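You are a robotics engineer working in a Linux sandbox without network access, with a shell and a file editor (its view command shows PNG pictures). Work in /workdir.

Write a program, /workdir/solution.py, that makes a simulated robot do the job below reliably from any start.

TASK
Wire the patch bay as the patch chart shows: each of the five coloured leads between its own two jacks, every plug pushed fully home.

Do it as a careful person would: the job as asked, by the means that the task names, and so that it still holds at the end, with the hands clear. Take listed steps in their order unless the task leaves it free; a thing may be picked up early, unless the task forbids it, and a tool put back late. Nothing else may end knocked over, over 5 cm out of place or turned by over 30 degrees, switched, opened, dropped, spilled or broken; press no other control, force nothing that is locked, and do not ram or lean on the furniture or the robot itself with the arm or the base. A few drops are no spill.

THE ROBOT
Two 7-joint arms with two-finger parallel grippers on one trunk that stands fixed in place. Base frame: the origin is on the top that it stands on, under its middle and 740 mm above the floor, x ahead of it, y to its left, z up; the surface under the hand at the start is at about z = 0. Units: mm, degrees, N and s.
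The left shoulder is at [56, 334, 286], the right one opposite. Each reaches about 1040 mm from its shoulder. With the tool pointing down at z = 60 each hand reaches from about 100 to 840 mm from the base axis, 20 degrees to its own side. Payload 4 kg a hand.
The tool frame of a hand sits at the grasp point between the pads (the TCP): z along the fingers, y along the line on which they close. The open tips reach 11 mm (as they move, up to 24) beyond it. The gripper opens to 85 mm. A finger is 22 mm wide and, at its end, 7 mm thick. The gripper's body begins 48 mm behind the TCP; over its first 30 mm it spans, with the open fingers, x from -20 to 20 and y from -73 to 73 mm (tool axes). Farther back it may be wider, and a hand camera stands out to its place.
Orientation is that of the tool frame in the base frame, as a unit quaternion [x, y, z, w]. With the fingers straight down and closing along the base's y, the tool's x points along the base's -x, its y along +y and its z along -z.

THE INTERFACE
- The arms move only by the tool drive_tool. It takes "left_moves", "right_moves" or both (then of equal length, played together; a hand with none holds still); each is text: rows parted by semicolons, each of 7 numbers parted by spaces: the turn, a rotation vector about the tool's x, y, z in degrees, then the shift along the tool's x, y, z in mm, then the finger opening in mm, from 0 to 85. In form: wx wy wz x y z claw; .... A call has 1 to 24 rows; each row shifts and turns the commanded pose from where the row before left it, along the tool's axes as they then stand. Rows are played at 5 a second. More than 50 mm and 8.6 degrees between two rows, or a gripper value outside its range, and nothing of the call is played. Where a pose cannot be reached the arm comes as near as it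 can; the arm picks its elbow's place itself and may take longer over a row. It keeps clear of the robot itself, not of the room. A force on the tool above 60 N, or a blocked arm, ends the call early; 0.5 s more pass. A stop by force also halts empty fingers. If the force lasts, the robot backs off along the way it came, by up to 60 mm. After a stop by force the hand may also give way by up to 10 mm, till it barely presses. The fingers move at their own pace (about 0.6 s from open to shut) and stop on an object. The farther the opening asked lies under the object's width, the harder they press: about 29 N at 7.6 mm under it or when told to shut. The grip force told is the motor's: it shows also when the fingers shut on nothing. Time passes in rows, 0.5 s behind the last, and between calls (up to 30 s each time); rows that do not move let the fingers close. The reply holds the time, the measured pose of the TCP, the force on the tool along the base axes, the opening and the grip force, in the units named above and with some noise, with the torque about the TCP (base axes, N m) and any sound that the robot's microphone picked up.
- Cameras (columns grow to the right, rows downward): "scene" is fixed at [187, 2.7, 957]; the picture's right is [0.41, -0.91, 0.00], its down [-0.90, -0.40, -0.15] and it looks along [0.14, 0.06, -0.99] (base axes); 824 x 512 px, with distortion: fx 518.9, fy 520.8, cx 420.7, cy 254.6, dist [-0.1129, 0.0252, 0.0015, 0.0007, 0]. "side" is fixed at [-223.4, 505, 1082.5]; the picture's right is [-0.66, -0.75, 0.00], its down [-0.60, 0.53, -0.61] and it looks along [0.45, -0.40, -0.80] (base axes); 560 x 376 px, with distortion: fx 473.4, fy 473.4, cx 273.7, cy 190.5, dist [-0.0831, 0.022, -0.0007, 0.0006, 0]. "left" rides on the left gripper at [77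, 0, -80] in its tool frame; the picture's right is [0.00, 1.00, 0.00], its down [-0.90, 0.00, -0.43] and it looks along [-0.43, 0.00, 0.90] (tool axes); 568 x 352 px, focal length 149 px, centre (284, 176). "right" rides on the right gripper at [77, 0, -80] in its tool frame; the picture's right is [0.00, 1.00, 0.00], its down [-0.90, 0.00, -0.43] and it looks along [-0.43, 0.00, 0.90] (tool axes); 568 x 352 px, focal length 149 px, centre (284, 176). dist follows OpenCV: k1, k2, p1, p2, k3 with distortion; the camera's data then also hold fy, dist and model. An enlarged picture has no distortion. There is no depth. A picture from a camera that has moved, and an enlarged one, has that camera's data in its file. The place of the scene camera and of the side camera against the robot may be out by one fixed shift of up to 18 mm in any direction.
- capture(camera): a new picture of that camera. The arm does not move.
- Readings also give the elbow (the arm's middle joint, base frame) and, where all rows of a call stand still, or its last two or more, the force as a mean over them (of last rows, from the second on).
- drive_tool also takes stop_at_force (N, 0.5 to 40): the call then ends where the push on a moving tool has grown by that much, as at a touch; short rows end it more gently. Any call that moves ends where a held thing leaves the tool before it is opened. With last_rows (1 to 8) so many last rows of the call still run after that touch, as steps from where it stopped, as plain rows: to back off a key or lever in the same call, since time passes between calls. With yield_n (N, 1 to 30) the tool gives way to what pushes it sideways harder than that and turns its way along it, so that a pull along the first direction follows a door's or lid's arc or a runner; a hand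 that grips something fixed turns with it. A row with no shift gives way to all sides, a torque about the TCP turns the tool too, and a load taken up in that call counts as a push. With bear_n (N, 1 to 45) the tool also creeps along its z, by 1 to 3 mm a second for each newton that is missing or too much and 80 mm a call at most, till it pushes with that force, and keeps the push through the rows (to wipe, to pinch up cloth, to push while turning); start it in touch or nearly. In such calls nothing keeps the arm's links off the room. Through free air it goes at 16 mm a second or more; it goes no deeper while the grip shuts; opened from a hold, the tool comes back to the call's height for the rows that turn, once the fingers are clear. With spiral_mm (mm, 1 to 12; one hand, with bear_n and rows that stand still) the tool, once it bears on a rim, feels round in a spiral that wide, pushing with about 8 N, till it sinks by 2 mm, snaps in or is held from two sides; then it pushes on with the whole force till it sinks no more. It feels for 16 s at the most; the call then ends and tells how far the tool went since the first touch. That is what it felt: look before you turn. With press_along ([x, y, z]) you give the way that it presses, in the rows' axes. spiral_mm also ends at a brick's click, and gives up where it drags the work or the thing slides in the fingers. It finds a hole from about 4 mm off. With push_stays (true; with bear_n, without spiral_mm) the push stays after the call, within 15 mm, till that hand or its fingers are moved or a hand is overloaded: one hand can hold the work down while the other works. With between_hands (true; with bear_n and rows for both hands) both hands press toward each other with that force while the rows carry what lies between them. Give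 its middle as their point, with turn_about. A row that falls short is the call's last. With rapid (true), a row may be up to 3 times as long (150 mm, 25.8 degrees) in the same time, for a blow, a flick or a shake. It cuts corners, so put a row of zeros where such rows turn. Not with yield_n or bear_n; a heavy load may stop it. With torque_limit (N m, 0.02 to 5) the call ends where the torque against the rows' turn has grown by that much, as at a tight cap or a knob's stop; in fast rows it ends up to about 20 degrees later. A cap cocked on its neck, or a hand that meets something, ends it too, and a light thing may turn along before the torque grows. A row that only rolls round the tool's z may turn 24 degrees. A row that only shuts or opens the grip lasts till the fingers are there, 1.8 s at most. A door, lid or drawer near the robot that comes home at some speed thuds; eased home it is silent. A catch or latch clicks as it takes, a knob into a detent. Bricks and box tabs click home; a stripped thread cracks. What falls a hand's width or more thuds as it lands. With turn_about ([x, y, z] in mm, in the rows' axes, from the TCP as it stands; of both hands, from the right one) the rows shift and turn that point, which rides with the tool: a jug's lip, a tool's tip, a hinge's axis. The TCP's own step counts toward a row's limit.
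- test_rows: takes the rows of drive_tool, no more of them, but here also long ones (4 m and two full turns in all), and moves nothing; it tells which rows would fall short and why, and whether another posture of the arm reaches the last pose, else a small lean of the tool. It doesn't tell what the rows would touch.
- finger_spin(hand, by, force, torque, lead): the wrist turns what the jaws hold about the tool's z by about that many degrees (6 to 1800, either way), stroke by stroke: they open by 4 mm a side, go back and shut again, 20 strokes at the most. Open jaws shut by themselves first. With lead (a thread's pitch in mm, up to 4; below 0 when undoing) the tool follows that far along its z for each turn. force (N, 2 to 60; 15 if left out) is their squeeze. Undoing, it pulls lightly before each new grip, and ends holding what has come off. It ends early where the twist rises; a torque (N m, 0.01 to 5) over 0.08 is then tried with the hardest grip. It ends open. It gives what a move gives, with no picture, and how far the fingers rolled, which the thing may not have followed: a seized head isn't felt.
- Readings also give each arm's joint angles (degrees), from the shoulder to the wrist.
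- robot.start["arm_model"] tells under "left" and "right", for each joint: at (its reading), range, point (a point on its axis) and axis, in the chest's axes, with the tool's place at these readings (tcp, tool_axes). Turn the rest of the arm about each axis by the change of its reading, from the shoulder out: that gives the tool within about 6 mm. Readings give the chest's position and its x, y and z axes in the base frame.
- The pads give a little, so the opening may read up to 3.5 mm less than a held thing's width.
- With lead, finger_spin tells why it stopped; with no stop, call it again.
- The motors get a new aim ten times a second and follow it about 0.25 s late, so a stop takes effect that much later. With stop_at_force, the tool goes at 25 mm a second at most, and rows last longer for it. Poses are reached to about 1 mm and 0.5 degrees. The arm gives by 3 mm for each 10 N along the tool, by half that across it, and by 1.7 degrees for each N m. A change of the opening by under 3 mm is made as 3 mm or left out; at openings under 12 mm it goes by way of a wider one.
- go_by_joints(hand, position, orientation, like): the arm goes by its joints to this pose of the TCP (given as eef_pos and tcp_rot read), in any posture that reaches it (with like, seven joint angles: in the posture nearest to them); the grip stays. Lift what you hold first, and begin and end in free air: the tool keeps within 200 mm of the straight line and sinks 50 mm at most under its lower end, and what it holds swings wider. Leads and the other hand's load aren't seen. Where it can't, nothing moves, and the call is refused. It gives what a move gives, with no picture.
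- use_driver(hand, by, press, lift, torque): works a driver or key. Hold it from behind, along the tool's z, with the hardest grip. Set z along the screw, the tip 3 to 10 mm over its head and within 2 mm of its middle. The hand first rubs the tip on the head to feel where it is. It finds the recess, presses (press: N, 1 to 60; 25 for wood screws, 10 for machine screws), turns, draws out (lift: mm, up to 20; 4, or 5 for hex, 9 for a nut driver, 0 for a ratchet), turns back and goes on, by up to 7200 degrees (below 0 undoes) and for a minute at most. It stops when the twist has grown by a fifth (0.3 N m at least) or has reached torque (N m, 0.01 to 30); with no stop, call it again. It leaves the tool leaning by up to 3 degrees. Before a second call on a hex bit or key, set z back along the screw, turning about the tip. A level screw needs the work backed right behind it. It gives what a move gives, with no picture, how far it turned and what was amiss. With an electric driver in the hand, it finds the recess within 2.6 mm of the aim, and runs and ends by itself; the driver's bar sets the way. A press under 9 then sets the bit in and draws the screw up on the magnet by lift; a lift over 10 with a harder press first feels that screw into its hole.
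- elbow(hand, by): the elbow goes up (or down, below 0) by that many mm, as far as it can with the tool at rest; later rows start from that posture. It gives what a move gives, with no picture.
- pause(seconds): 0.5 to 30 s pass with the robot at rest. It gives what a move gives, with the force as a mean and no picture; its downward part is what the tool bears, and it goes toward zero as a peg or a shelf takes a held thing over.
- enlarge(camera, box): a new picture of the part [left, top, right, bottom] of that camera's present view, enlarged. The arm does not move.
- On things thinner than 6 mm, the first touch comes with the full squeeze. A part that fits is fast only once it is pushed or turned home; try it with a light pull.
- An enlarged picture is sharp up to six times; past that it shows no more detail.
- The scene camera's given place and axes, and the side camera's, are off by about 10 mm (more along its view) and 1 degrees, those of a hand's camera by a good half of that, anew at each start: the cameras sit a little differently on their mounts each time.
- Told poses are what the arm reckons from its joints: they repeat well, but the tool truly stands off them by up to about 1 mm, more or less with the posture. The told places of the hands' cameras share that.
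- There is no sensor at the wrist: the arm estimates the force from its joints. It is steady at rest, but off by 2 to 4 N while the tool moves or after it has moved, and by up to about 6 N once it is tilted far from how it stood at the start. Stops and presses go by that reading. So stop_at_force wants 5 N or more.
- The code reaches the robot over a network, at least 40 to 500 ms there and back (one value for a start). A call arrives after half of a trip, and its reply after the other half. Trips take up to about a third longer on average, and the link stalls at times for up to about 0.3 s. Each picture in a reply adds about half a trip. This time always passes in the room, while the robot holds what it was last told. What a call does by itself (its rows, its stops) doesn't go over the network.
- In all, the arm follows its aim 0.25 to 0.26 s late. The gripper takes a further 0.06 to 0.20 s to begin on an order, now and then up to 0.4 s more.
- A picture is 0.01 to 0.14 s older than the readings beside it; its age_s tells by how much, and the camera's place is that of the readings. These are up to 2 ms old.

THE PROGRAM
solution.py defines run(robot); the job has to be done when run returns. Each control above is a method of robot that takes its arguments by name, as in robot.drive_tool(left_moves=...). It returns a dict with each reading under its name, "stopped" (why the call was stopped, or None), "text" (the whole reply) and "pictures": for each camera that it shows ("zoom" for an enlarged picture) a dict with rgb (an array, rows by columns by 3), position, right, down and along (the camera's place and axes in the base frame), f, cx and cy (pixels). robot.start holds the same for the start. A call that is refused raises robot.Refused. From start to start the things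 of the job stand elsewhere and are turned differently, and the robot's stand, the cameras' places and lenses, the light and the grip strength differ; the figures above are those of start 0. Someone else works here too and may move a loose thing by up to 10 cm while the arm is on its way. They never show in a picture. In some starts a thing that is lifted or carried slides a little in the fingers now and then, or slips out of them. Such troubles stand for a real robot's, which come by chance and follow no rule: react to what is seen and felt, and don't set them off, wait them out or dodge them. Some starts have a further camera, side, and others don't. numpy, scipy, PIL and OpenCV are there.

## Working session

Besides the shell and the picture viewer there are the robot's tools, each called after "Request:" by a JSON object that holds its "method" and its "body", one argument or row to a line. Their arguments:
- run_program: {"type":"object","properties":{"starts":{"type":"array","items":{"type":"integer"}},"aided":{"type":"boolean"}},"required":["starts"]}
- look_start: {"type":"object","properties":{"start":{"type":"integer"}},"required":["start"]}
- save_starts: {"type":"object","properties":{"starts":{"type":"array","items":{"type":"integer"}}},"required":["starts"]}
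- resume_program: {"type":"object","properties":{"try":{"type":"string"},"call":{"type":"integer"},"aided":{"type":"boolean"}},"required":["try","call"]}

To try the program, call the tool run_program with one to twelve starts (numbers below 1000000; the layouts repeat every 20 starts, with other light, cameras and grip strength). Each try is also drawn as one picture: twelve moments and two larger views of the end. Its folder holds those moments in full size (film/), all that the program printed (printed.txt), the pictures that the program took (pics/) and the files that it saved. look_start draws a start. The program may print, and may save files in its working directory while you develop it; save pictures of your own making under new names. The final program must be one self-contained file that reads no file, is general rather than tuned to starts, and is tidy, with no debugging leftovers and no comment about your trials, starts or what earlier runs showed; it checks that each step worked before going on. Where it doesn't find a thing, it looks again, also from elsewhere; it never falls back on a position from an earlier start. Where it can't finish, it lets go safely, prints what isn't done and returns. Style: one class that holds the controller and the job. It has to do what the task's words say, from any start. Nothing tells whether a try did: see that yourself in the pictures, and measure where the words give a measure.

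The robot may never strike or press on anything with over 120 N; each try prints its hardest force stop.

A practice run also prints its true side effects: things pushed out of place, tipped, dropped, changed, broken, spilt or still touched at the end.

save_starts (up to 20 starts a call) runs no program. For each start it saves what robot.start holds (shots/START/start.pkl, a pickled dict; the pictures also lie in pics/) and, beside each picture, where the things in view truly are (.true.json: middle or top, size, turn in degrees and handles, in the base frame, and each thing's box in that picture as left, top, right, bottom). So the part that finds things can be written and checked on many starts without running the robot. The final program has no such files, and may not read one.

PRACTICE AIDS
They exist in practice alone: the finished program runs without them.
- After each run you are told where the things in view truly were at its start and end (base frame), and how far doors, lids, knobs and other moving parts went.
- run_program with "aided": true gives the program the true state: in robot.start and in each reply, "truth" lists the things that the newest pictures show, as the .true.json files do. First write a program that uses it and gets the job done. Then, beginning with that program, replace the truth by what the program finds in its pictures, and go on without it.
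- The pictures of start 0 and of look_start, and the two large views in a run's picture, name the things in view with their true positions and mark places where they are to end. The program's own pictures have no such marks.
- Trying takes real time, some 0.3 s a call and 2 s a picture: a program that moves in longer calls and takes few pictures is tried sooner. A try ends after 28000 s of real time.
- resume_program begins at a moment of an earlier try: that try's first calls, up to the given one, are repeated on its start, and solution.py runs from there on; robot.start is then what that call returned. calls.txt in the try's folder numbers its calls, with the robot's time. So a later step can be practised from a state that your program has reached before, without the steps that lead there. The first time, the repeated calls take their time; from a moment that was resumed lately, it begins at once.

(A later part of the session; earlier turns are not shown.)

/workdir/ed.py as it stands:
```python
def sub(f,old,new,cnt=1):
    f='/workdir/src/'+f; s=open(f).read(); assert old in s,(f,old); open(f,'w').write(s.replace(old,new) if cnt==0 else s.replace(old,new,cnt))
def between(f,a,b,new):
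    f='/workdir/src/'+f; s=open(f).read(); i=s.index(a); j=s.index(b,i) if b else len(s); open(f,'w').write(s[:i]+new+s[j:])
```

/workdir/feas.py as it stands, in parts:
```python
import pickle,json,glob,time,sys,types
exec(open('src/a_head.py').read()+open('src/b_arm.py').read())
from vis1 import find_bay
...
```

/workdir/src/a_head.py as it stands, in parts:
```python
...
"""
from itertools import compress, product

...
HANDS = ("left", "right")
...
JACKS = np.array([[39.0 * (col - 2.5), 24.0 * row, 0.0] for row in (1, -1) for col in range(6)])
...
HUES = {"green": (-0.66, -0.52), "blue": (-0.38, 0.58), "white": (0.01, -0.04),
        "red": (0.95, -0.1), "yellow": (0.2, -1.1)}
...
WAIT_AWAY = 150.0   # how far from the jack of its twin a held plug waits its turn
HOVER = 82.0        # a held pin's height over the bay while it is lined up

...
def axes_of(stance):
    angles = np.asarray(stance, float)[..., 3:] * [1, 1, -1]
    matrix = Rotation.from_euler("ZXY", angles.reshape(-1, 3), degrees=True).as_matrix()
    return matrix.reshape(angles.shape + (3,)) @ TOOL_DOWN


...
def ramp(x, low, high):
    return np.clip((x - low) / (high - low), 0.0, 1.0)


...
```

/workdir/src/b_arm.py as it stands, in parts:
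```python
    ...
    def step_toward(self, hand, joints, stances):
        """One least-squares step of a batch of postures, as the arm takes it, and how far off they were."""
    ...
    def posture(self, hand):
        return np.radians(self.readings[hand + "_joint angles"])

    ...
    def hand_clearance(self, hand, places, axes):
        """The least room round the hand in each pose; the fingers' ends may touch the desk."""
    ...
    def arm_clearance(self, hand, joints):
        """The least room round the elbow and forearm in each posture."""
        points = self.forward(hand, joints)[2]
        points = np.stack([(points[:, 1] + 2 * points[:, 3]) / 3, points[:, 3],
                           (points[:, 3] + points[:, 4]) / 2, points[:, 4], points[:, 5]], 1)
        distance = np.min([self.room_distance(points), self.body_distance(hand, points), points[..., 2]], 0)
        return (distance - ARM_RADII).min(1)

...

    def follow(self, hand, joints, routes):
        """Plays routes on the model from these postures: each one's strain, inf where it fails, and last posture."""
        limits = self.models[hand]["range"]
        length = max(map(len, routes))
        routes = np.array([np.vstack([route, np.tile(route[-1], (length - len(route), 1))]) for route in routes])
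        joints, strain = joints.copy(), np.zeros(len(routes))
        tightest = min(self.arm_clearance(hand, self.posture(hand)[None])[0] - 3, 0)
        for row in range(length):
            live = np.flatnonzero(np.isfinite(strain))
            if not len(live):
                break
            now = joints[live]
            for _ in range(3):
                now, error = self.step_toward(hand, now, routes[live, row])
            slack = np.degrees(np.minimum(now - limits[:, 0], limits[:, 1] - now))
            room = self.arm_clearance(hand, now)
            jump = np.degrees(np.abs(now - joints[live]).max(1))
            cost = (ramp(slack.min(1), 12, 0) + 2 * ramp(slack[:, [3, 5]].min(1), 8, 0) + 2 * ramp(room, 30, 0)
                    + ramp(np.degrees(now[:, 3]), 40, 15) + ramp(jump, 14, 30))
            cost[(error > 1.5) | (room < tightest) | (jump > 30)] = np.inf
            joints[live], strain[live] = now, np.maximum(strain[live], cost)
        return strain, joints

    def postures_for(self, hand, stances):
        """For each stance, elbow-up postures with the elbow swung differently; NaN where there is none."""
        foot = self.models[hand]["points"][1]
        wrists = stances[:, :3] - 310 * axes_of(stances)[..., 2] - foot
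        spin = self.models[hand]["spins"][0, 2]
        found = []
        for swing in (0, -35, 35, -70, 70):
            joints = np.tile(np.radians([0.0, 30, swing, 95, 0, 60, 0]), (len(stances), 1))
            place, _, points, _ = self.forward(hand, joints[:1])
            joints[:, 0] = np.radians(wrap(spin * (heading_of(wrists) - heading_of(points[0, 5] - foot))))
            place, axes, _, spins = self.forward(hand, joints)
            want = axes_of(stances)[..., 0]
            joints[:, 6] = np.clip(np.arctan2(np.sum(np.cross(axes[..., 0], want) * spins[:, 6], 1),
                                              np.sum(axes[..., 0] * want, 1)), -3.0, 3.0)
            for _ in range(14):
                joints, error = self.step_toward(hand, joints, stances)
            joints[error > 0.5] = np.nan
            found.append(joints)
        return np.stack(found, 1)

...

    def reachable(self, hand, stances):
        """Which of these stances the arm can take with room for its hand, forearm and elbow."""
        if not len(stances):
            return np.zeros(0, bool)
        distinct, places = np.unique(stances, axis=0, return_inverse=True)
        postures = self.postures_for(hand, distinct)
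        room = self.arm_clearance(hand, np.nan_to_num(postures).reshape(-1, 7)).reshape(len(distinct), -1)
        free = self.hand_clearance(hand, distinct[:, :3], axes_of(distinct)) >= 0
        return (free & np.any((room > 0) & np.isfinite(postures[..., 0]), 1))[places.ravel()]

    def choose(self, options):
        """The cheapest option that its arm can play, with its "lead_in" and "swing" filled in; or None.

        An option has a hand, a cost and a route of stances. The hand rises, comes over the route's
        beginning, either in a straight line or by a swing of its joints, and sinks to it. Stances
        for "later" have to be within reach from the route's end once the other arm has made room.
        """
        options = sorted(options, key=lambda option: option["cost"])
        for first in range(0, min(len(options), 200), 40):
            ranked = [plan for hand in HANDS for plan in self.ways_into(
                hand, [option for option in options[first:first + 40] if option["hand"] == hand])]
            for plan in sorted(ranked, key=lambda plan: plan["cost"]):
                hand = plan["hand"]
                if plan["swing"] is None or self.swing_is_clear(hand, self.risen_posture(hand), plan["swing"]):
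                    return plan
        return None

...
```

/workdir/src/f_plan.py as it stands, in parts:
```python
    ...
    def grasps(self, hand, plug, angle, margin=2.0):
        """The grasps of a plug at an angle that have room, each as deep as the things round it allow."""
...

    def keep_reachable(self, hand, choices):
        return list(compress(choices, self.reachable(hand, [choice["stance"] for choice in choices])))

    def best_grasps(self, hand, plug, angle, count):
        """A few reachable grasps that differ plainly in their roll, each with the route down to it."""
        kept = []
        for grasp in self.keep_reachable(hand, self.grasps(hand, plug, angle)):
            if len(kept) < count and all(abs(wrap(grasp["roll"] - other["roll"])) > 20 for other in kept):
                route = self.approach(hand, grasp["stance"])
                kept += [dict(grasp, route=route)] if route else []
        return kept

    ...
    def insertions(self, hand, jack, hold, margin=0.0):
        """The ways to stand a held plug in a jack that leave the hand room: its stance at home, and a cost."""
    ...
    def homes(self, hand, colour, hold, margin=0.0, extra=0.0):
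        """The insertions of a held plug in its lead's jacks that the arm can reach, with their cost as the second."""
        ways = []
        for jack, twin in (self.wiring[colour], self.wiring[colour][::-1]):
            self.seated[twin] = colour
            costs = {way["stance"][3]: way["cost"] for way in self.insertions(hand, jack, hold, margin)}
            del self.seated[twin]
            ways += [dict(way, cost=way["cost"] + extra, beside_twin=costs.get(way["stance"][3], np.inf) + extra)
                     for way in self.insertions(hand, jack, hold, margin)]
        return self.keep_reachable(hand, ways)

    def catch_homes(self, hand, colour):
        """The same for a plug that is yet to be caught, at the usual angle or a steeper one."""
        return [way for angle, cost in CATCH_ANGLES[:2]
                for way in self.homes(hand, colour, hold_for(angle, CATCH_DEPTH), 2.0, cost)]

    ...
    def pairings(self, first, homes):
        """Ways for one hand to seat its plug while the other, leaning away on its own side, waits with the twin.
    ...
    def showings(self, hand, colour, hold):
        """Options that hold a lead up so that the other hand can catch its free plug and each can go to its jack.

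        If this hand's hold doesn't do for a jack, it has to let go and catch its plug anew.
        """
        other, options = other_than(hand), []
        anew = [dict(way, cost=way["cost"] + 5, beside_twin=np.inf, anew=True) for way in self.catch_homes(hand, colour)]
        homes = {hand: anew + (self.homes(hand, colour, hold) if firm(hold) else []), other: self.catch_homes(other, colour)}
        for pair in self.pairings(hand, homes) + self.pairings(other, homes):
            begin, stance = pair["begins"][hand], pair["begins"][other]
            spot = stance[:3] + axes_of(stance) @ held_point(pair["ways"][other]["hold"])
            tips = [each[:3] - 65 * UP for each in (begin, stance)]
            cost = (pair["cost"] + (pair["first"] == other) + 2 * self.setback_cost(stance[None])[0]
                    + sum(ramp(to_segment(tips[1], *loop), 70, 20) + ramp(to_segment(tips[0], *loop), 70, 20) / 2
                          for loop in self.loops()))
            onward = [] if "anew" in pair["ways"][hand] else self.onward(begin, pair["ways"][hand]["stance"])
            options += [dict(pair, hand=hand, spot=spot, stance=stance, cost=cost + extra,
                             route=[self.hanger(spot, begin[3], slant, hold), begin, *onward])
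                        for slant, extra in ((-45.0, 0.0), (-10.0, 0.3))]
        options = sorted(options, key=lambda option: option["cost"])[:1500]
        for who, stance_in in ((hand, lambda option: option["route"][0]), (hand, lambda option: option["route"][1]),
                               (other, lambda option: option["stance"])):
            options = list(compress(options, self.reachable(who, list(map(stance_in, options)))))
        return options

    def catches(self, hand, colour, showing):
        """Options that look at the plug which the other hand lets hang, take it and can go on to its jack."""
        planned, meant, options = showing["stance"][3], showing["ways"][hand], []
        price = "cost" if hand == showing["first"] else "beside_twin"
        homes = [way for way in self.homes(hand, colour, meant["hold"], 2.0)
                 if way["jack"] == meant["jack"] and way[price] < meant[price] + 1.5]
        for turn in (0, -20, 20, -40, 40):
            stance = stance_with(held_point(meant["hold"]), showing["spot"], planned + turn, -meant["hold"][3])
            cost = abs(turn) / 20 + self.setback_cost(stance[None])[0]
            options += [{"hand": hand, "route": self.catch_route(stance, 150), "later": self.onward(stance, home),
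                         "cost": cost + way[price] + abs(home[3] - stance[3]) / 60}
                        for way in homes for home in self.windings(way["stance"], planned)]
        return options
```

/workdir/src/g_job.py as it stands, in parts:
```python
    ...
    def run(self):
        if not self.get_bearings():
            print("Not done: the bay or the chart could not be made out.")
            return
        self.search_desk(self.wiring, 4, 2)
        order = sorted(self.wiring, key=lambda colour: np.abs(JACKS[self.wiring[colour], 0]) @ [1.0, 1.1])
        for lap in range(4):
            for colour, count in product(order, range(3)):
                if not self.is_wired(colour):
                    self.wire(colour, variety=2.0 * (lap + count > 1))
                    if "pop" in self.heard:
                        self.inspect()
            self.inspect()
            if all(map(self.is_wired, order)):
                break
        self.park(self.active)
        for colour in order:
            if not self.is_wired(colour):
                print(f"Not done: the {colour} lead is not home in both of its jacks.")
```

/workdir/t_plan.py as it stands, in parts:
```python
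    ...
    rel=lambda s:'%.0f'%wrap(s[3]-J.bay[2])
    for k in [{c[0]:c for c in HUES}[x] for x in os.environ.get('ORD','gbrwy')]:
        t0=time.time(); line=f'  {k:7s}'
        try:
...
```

```bash
cd /workdir; cat > /tmp/e.py <<'E'
import sys; sys.path.insert(0,'/workdir')
from ed import *
sub('a_head.py','from itertools import compress, product','from itertools import combinations, permutations, product')
sub('a_head.py','HOVER = 82.0 ','TETHER = 300.0      # how far a hand that holds a plug may be from that plug\'s twin\nHOVER = 82.0 ')
between('b_arm.py','    def follow(','    def postures_for(','''    def strain_of(self, hand, joints, room):
        """How near each posture is to the joints' limits, to a stretched arm and to the things round it."""
        low, high = self.models[hand]["range"].T
        slack = np.degrees(np.minimum(joints - low, high - joints))
        return (ramp(slack.min(1), 12, 0) + 2 * ramp(slack[:, [3, 5]].min(1), 8, 0) + 2 * ramp(room, 20, 0)
                + ramp(np.degrees(joints[:, 3]), 40, 15))

    def follow(self, hand, joints, routes):
        """Plays routes on the model from these postures: each one's strain, inf where it fails, and last posture."""
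        length = max(map(len, routes))
        routes = np.array([np.vstack([route, np.tile(route[-1], (length - len(route), 1))]) for route in routes])
        joints, strain = joints.copy(), np.zeros(len(routes))
        tightest = min(self.arm_clearance(hand, self.posture(hand)[None])[0] - 3, 0)
        for row in range(length):
            live = np.flatnonzero(np.isfinite(strain))
            if not len(live):
                break
            now = joints[live]
            for _ in range(3):
                now, error = self.step_toward(hand, now, routes[live, row])
            room = self.arm_clearance(hand, now)
            jump = np.degrees(np.abs(now - joints[live]).max(1))
            cost = self.strain_of(hand, now, room) + ramp(jump, 14, 30)
            cost[(error > 1.5) | (room < tightest) | (jump > 30)] = np.inf
            joints[live], strain[live] = now, np.maximum(strain[live], cost)
        return strain, joints

''')
between('b_arm.py','    def reachable(','    def choose(','''    def reachable(self, hand, choices, stance_in=lambda choice: choice["stance"]):
        """The choices whose stance the arm can take with room for its hand and elbow, each with the strain of it."""
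        if not choices:
            return []
        stances, places = np.unique([stance_in(choice) for choice in choices], axis=0, return_inverse=True)
        postures = self.postures_for(hand, stances).reshape(-1, 7)
        room = self.arm_clearance(hand, np.nan_to_num(postures))
        strains = np.where((room > 0) & np.isfinite(postures[:, 0]), self.strain_of(hand, postures, room), np.inf)
        strains = strains.reshape(len(stances), -1).min(1)
        strains[self.hand_clearance(hand, stances[:, :3], axes_of(stances)) < 0] = np.inf
        return [dict(choice, strain=strain) for choice, strain in zip(choices, strains[places.ravel()]) if strain < np.inf]

''')
between('f_plan.py','    def keep_reachable(','    def best_grasps(','')
sub('f_plan.py','self.keep_reachable(hand, self.grasps(hand, plug, angle))','self.reachable(hand, self.grasps(hand, plug, angle))')
between('f_plan.py','            ways += [dict(way, cost=way["cost"] + extra, beside','    def catch_homes(','''            ways += [dict(way, beside_twin=costs.get(way["stance"][3], np.inf))
                     for way in self.insertions(hand, jack, hold, margin)]
        return [dict(way, **{price: way[price] + way["strain"] + extra for price in ("cost", "beside_twin")})
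                for way in self.reachable(hand, ways)]

''')
between('f_plan.py','        options = sorted(options, key=lambda option: option["cost"])[:1500]','    def catches(','''        options = sorted(options, key=lambda option: option["cost"])[:2000]
        for who, stance_in in ((hand, lambda option: option["route"][0]), (hand, lambda option: option["route"][1]),
                               (other, lambda option: option["stance"])):
            options = [dict(option, cost=option["cost"] + option["strain"] / 2)
                       for option in self.reachable(who, options, stance_in)]
        return options

''')
open('/workdir/src/f_plan.py','a').write('''
    def wiring_order(self):
        """The order of the leads in which those before leave the hands the most room for each."""
        costs = {}
        for done in (done for count in range(len(self.wiring)) for done in combinations(self.wiring, count)):
            self.seated = {jack: colour for colour in done for jack in self.wiring[colour]}
            for colour in set(self.wiring) - set(done):
                homes = {hand: self.catch_homes(hand, colour) for hand in HANDS}
                pairs = self.pairings("left", homes) + self.pairings("right", homes)
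                costs[colour, frozenset(done)] = min((pair["cost"] for pair in pairs), default=20.0) ** 1.5
        self.seated = {}
        self.last_costs = costs
        return min(permutations(self.wiring),
                   key=lambda order: sum(costs[colour, frozenset(order[:k])] for k, colour in enumerate(order)))
''')
sub('g_job.py','order = sorted(self.wiring, key=lambda colour: np.abs(JACKS[self.wiring[colour], 0]) @ [1.0, 1.1])','order = self.wiring_order()')
E
python /tmp/e.py
python - <<'E'
s=open('/workdir/t_plan.py').read()
s=s.replace("    for k in [{c[0]:c for c in HUES}[x] for x in os.environ.get('ORD','gbrwy')]:\n","""    if 'ORD' in os.environ: order=[{c[0]:c for c in HUES}[x] for x in os.environ['ORD']]
    else:
        t0=time.time(); order=J.wiring_order(); print('  order',' '.join('%s%.1f'%(c[0],J.last_costs[c,frozenset(order[:k])]**(2/3)) for k,c in enumerate(order)),'%.0fs'%(time.time()-t0))
    for k in order:
""")
open('/workdir/t_plan.py','w').write(s)
E
export OMP_NUM_THREADS=1 OPENBLAS_NUM_THREADS=1; (timeout 560 python t_plan.py 1 2 5 7 8 11 > /tmp/p1.txt 2>&1 &) ; timeout 560 python t_plan.py 4 0 3 6 9 10 > /tmp/p2.txt 2>&1; sleep 10; cut -c1-250 /tmp/p1.txt /tmp/p2.txt
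```

```text
start 1
  order w0.0 r0.6 g0.3 b0.7 y0.0 30s
  white  l c1.8 a66 r0 h-121 lift480 | show first l j1 c0.2 -150/33 z165 s-45 | catch c3.1 -7>-7 a45 | in1 -150 | in11 0  6s
  red    l c1.0 a45 r0 h-132 lift480 | show first l j0 c1.5 -135/33 z165 s-45 | catch c4.0 13>13 a45 | in0 -135 | in10 90  7s
  green  l c0.9 a45 r0 h-9 lift480 | show first l j8 c1.6 -135/60 z245 s-45 sw | catch c2.6 20>20 a45 | in8 -135 | in3 60  6s
  blue   r c1.1 a45 r0 h-78 lift480 | show first l j7 c3.3 33/-135 z251 s-45 sw | catch c0.3 -135>-135 a45 | in7 -135 | in2 75  4s
  yellow r c1.2 a45 r0 h-85 lift480 | show first r j5 c1.4 60/-132 z165 s-45 sw | catch c0.2 -132>-132 a45 | in5 60 | in6 -135  5s
start 2
  order w0.1 r0.6 g0.3 b0.7 y0.1 27s
  white  l c2.2 a55 r0 h-84 lift480 | show first l j1 c0.3 -120/36 z165 s-45 | catch c3.0 -4>-4 a45 | in1 -120 | in11 0  5s
  red    l c0.5 a45 r0 h-107 lift480 | show first l j0 c1.1 -135/36 z245 s-45 | catch c4.2 16>16 a45 | in0 -135 | in10 90  5s
  green  l c2.0 a55 r0 h-25 lift480 | show first l j8 c2.5 -120/-18 z245 s-45 sw | catch c3.7 22>2 a45 | in8 -120 | in3 15  6s
  blue   r c2.1 a66 r0 h-96 lift480 FAILED ValueError('too many values to unpack (expected 1)')  2s
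  yellow r c1.9 a45 r0 h-101 lift480 | show first r j5 c1.7 15/-128 z165 s-45 sw | catch c0.8 -128>-108 a45 | in5 15 | in6 -135  4s
start 5
  order w0.1 r0.5 b0.3 g1.3 y0.1 29s
  white  l c5.1 a90 r0 h-68 lift480 | show first l j1 c5.2 -120/34 z165 s-45 | catch c2.7 14>-6 a45 | show first r j11 c0.2 30/-130 z205 s-45 | catch c0.7 -130>-130 a45 | in11 30 | in1 -135  8s
  red    l c0.6 a55 r0 h-90 lift480 | show first l j0 c1.2 -120/34 z245 s-45 | catch c4.2 14>14 a45 | in0 -120 | in10 75  3s
  blue   r c1.3 a55 r0 h-100 lift480 | show first r j2 c3.6 30/-76 z245 s-45 sw | catch c1.3 -96>-76 a45 | in2 30 | in7 -90  4s
  green  l c1.2 a55 r0 h-1 lift480 | show first l j8 c3.0 -105/34 z205 s-10 sw | catch c0.8 34>14 a45 | in8 -105 | in3 45  4s
  yellow r c1.2 a45 r0 h-97 lift480 | show first r j5 c1.6 60/-103 z205 s-45 sw | catch c0.9 -103>-123 a45 | in5 60 | in6 -105  5s
start 7
  order w0.0 r0.5 g0.2 b0.9 y0.0 28s
  white  l c1.0 a55 r0 h-78 lift480 | show first l j1 c0.2 -120/42 z165 s-45 | catch c3.0 22>22 a45 | in1 -120 | in11 45  6s
  red    l c0.2 a45 r0 h-100 lift480 | show first l j0 c1.1 -135/42 z245 s-45 | catch c3.6 22>22 a45 | in0 -135 | in10 90  6s
  green  l c0.5 a45 r0 h3 lift480 | show first l j8 c1.9 -120/15 z245 s-45 sw | catch c3.5 35>-5 a35 | in8 -120 | in3 15 SETB1 9s
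  blue   r c1.5 a45 r0 h-64 lift480 | show first l j7 c3.2 42/-135 z251 s-45 sw | catch c0.7 -135>-135 a45 | in7 -135 | in2 75  5s
  yellow r c1.4 a55 r0 h-100 lift480 | show first r j5 c2.9 15/-122 z205 s-45 sw | catch c0.3 -122>-122 a45 | in5 15 | in6 -120  5s
start 8
  order w0.0 r0.5 g0.2 b1.3 y0.1 27s
  white  l c1.3 a55 r0 h-77 lift480 | show first l j1 c0.3 -120/42 z165 s-45 | catch c3.2 2>2 a45 | in1 -120 | in11 0  6s
  red    l c0.5 a45 r0 h-97 lift480 | show first l j0 c1.1 -135/42 z245 s-45 | catch c4.0 22>42 a35 | in0 -135 | in10 90  7s
  green  l c0.9 a55 r0 h4 lift480 FAILED AssertionError() | show first l j8 c1.5 -120/42 z245 s-45 sw | catch c3.1 22>2 a45 | in8 -120 | NOIN 5s
  blue   r c1.7 a55 r0 h-96 lift480 FAILED AssertionError() | show first r j2 c9.2 75/-96 z165 s-45 sw | catch c1.6 -96>-96 a45 | show first l j7 c2.2 -135/42 z245 s-45 sw | catch c4.9 22>2 a35 | in7 -135 | NOIN 4s
  yellow r c2.5 a66 r0 h-63 lift480 | show first r j5 c1.8 45/-123 z245 s-45 sw | catch c0.7 -123>-123 a45 | in5 45 | in6 -120  4s
start 11
  order r0.1 w0.6 b0.4 g1.0 y0.1 22s
  red    l c3.0 a66 r0 h-69 lift480 | show first l j0 c0.3 -120/39 z165 s-45 | catch c2.4 -1>-1 a45 | in0 -120 | in10 45  4s
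  white  l c5.3 a90 r0 h-68 lift480 | show first l j1 c5.9 -90/39 z245 s-45 | catch c2.6 -1>19 a45 | show first r j11 c1.1 45/-99 z245 s-45 | catch c1.1 -99>-99 a45 | in11 45 | in1 -90  8s
  blue   l c1.8 a55 r0 h-79 lift480 | show first l j7 c1.9 -120/39 z245 s-45 sw | catch c1.7 39>39 a45 | in7 -120 | in2 45  5s
  green  l c2.1 a66 r0 h-11 lift480 | show first l j8 c2.4 -90/39 z245 s-45 sw | catch c3.5 -1>-1 a45 | in8 -90 | in3 45  6s
  yellow r c0.9 a55 r0 h-87 lift420 FAILED ValueError('too many values to unpack (expected 1)')  6s
start 4
  order g0.1 b0.9 w0.3 y0.3 r1.6 29s
  green  l c1.7 a66 r0 h34 lift480 | show first r j8 c5.9 141/30 z183 s-45 sw | catch c0.5 30>30 a45 | in8 30 | in3 135 SETB1 11s
  blue   r c1.0 a55 r0 h-79 lift480 | show first l j7 c3.6 29/150 z251 s-45 sw | catch c0.4 150>150 a45 | in7 150 | in2 75  7s
  white  l c2.0 a66 r0 h-66 lift480 | show first l j1 c1.7 165/29 z245 s-45 sw | catch c0.6 29>29 a45 | in1 165 | in11 45  7s
  yellow r c1.0 a45 r0 h-78 lift480 | show first r j5 c2.0 45/169 z245 s-45 sw | catch c0.5 169>169 a45 | in5 45 | in6 150  5s
  red    l c0.9 a45 r0 h-55 lift480 FAILED AssertionError() | show first l j0 c4.8 165/29 z245 s-45 | catch c7.8 29>29 a45 | in0 165 | NOIN 5s
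start 0
  order g0.1 b0.8 w0.2 y0.2 r1.2 29s
  green  l c0.6 a45 r0 h0 lift480 | show first l j8 c1.3 150/20 z165 s-45 sw | catch c0.5 20>20 a45 | in8 150 | in3 15  7s
  blue   r c0.9 a45 r0 h-92 lift480 | show first r j7 c2.1 -90/133 z165 s-45 sw NOCATCH | show first r j7 c2.2 -75/160 z245 s-45 | catch c0.9 160>160 a45 | in7 -90 | in2 165 SETB1 7s
  white  l c4.3 a66 r6 h-108 lift480 | show first l j1 c1.5 150/20 z245 s-45 sw | catch c0.6 20>20 a45 | in1 150 | in11 30  6s
  yellow r c2.0 a55 r0 h-50 lift480 | show first r j5 c1.7 15/160 z245 s-45 sw | catch c0.4 160>160 a45 | in5 15 | in6 150  4s
  red    l c1.3 a45 r0 h-90 lift280 | show first l j0 c2.9 150/20 z165 s-45 sw | catch c5.7 20>20 a45 | in0 150 | in10 -165 SETB3 11s
start 3
  order g0.2 b0.9 r0.4 w1.2 y1.2 25s
  green  l c0.2 a45 r0 h-18 lift480 | show first l j8 c1.3 135/13 z165 s-45 sw | catch c0.6 13>13 a45 | in8 135 | in3 15  6s
  blue   r c0.7 a45 r0 h-107 lift480 | show first l j7 c3.6 13/120 z251 s-45 sw | catch c0.4 120>120 a45 | in7 120 | in2 75  4s
  red    l c0.8 a45 r0 h-91 lift480 | show first l j0 c1.8 135/13 z165 s-45 sw | catch c0.6 13>13 a45 | in0 135 | in10 30  6s
  white  l c0.8 a45 r0 h-91 lift480 | show first r j11 c3.5 153/30 z251 s-45 sw | catch c0.2 30>30 a45 | in11 30 | in1 105  6s
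  yellow r c1.2 a55 r0 h-100 lift480 | show first l j6 c6.5 40/-90 z251 s-45 sw | catch c9.7 -110>-110 a35 | in6 -90 | in5 45 SETB4 13s
start 6
  order g0.1 b0.8 w0.2 y0.1 r1.0 29s
  green  r c2.0 a66 r0 h10 lift480 | show first l j8 c2.2 46/150 z183 s-45 sw | catch c0.5 150>150 a45 | in8 150 | in3 45  5s
  blue   r c1.6 a55 r0 h-88 lift480 | show first l j2 c5.8 18/150 z251 s-45 sw | catch c0.3 150>150 a45 | in2 150 | in7 -90  3s
  white  r c1.9 a66 r0 h-67 lift480 | show first r j11 c3.6 15/158 z165 s-10 | catch c0.4 158>158 a45 | in11 15 | in1 165  4s
  yellow l c1.6 a55 r0 h-74 lift480 | show first l j6 c1.3 150/46 z165 s-45 sw | catch c2.7 6>6 a45 | in6 150 | in5 45  5s
  red    l c0.6 a45 r0 h-103 lift280 | show first l j10 c2.5 -105/18 z245 s-45 | catch c2.7 18>18 a45 | in10 -105 | in0 75  5s
start 9
  order g0.2 b0.9 r0.4 w1.3 y1.2 23s
  green  l c0.6 a55 r0 h18 lift480 | show first l j8 c1.6 120/20 z165 s-45 sw | catch c0.6 20>20 a45 | in8 120 | in3 30  6s
  blue   r c1.6 a55 r0 h-74 lift360 | show first l j7 c3.1 20/135 z251 s-45 sw | catch c0.3 135>135 a45 | in7 135 | in2 75  4s
  red    r c1.4 a45 r0 h-106 lift480 | show first r j10 c1.6 45/160 z165 s-45 sw | catch c0.4 160>160 a45 | in10 45 | in0 150  4s
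  white  l c1.7 a55 r0 h-120 lift480 | show first r j11 c3.4 160/45 z251 s-45 | catch c0.3 45>45 a45 | in11 45 | in1 105  4s
  yellow l c1.2 a55 r0 h-84 lift480 | show first l j6 c4.1 150/48 z205 s-45 sw | catch c1.3 28>48 a55 | in6 150 | in5 45  4s
start 10
  order g0.1 b0.8 w0.1 y0.1 r0.9 23s
  green   FAILED TypeError("'NoneType' object is not subscriptable")  1s
  blue   r c0.7 a45 r0 h-88 lift480 | show first r j7 c1.9 -90/156 z165 s-45 sw NOWAY | show first r j7 c1.6 -75/156 z245 s-45 | catch c1.3 156>156 a45 | in7 -75 | in2 150 SETB1 6s
  white  l c2.7 a66 r0 h-98 lift480 | show first l j1 c1.6 165/16 z245 s-45 sw | catch c1.6 -4>-24 a45 | in1 165 | in11 15  4s
  yellow r c2.7 a66 r0 h-91 lift420 | show first r j5 c1.5 15/156 z165 s-45 sw | catch c1.2 156>176 a45 | in5 15 | in6 150  3s
  red    l c0.7 a55 r0 h-92 lift360 FAILED AssertionError() | show first l j0 c2.6 165/16 z165 s-45 sw | catch c9.8 -24>16 a45 | in0 165 | NOIN 8s
```

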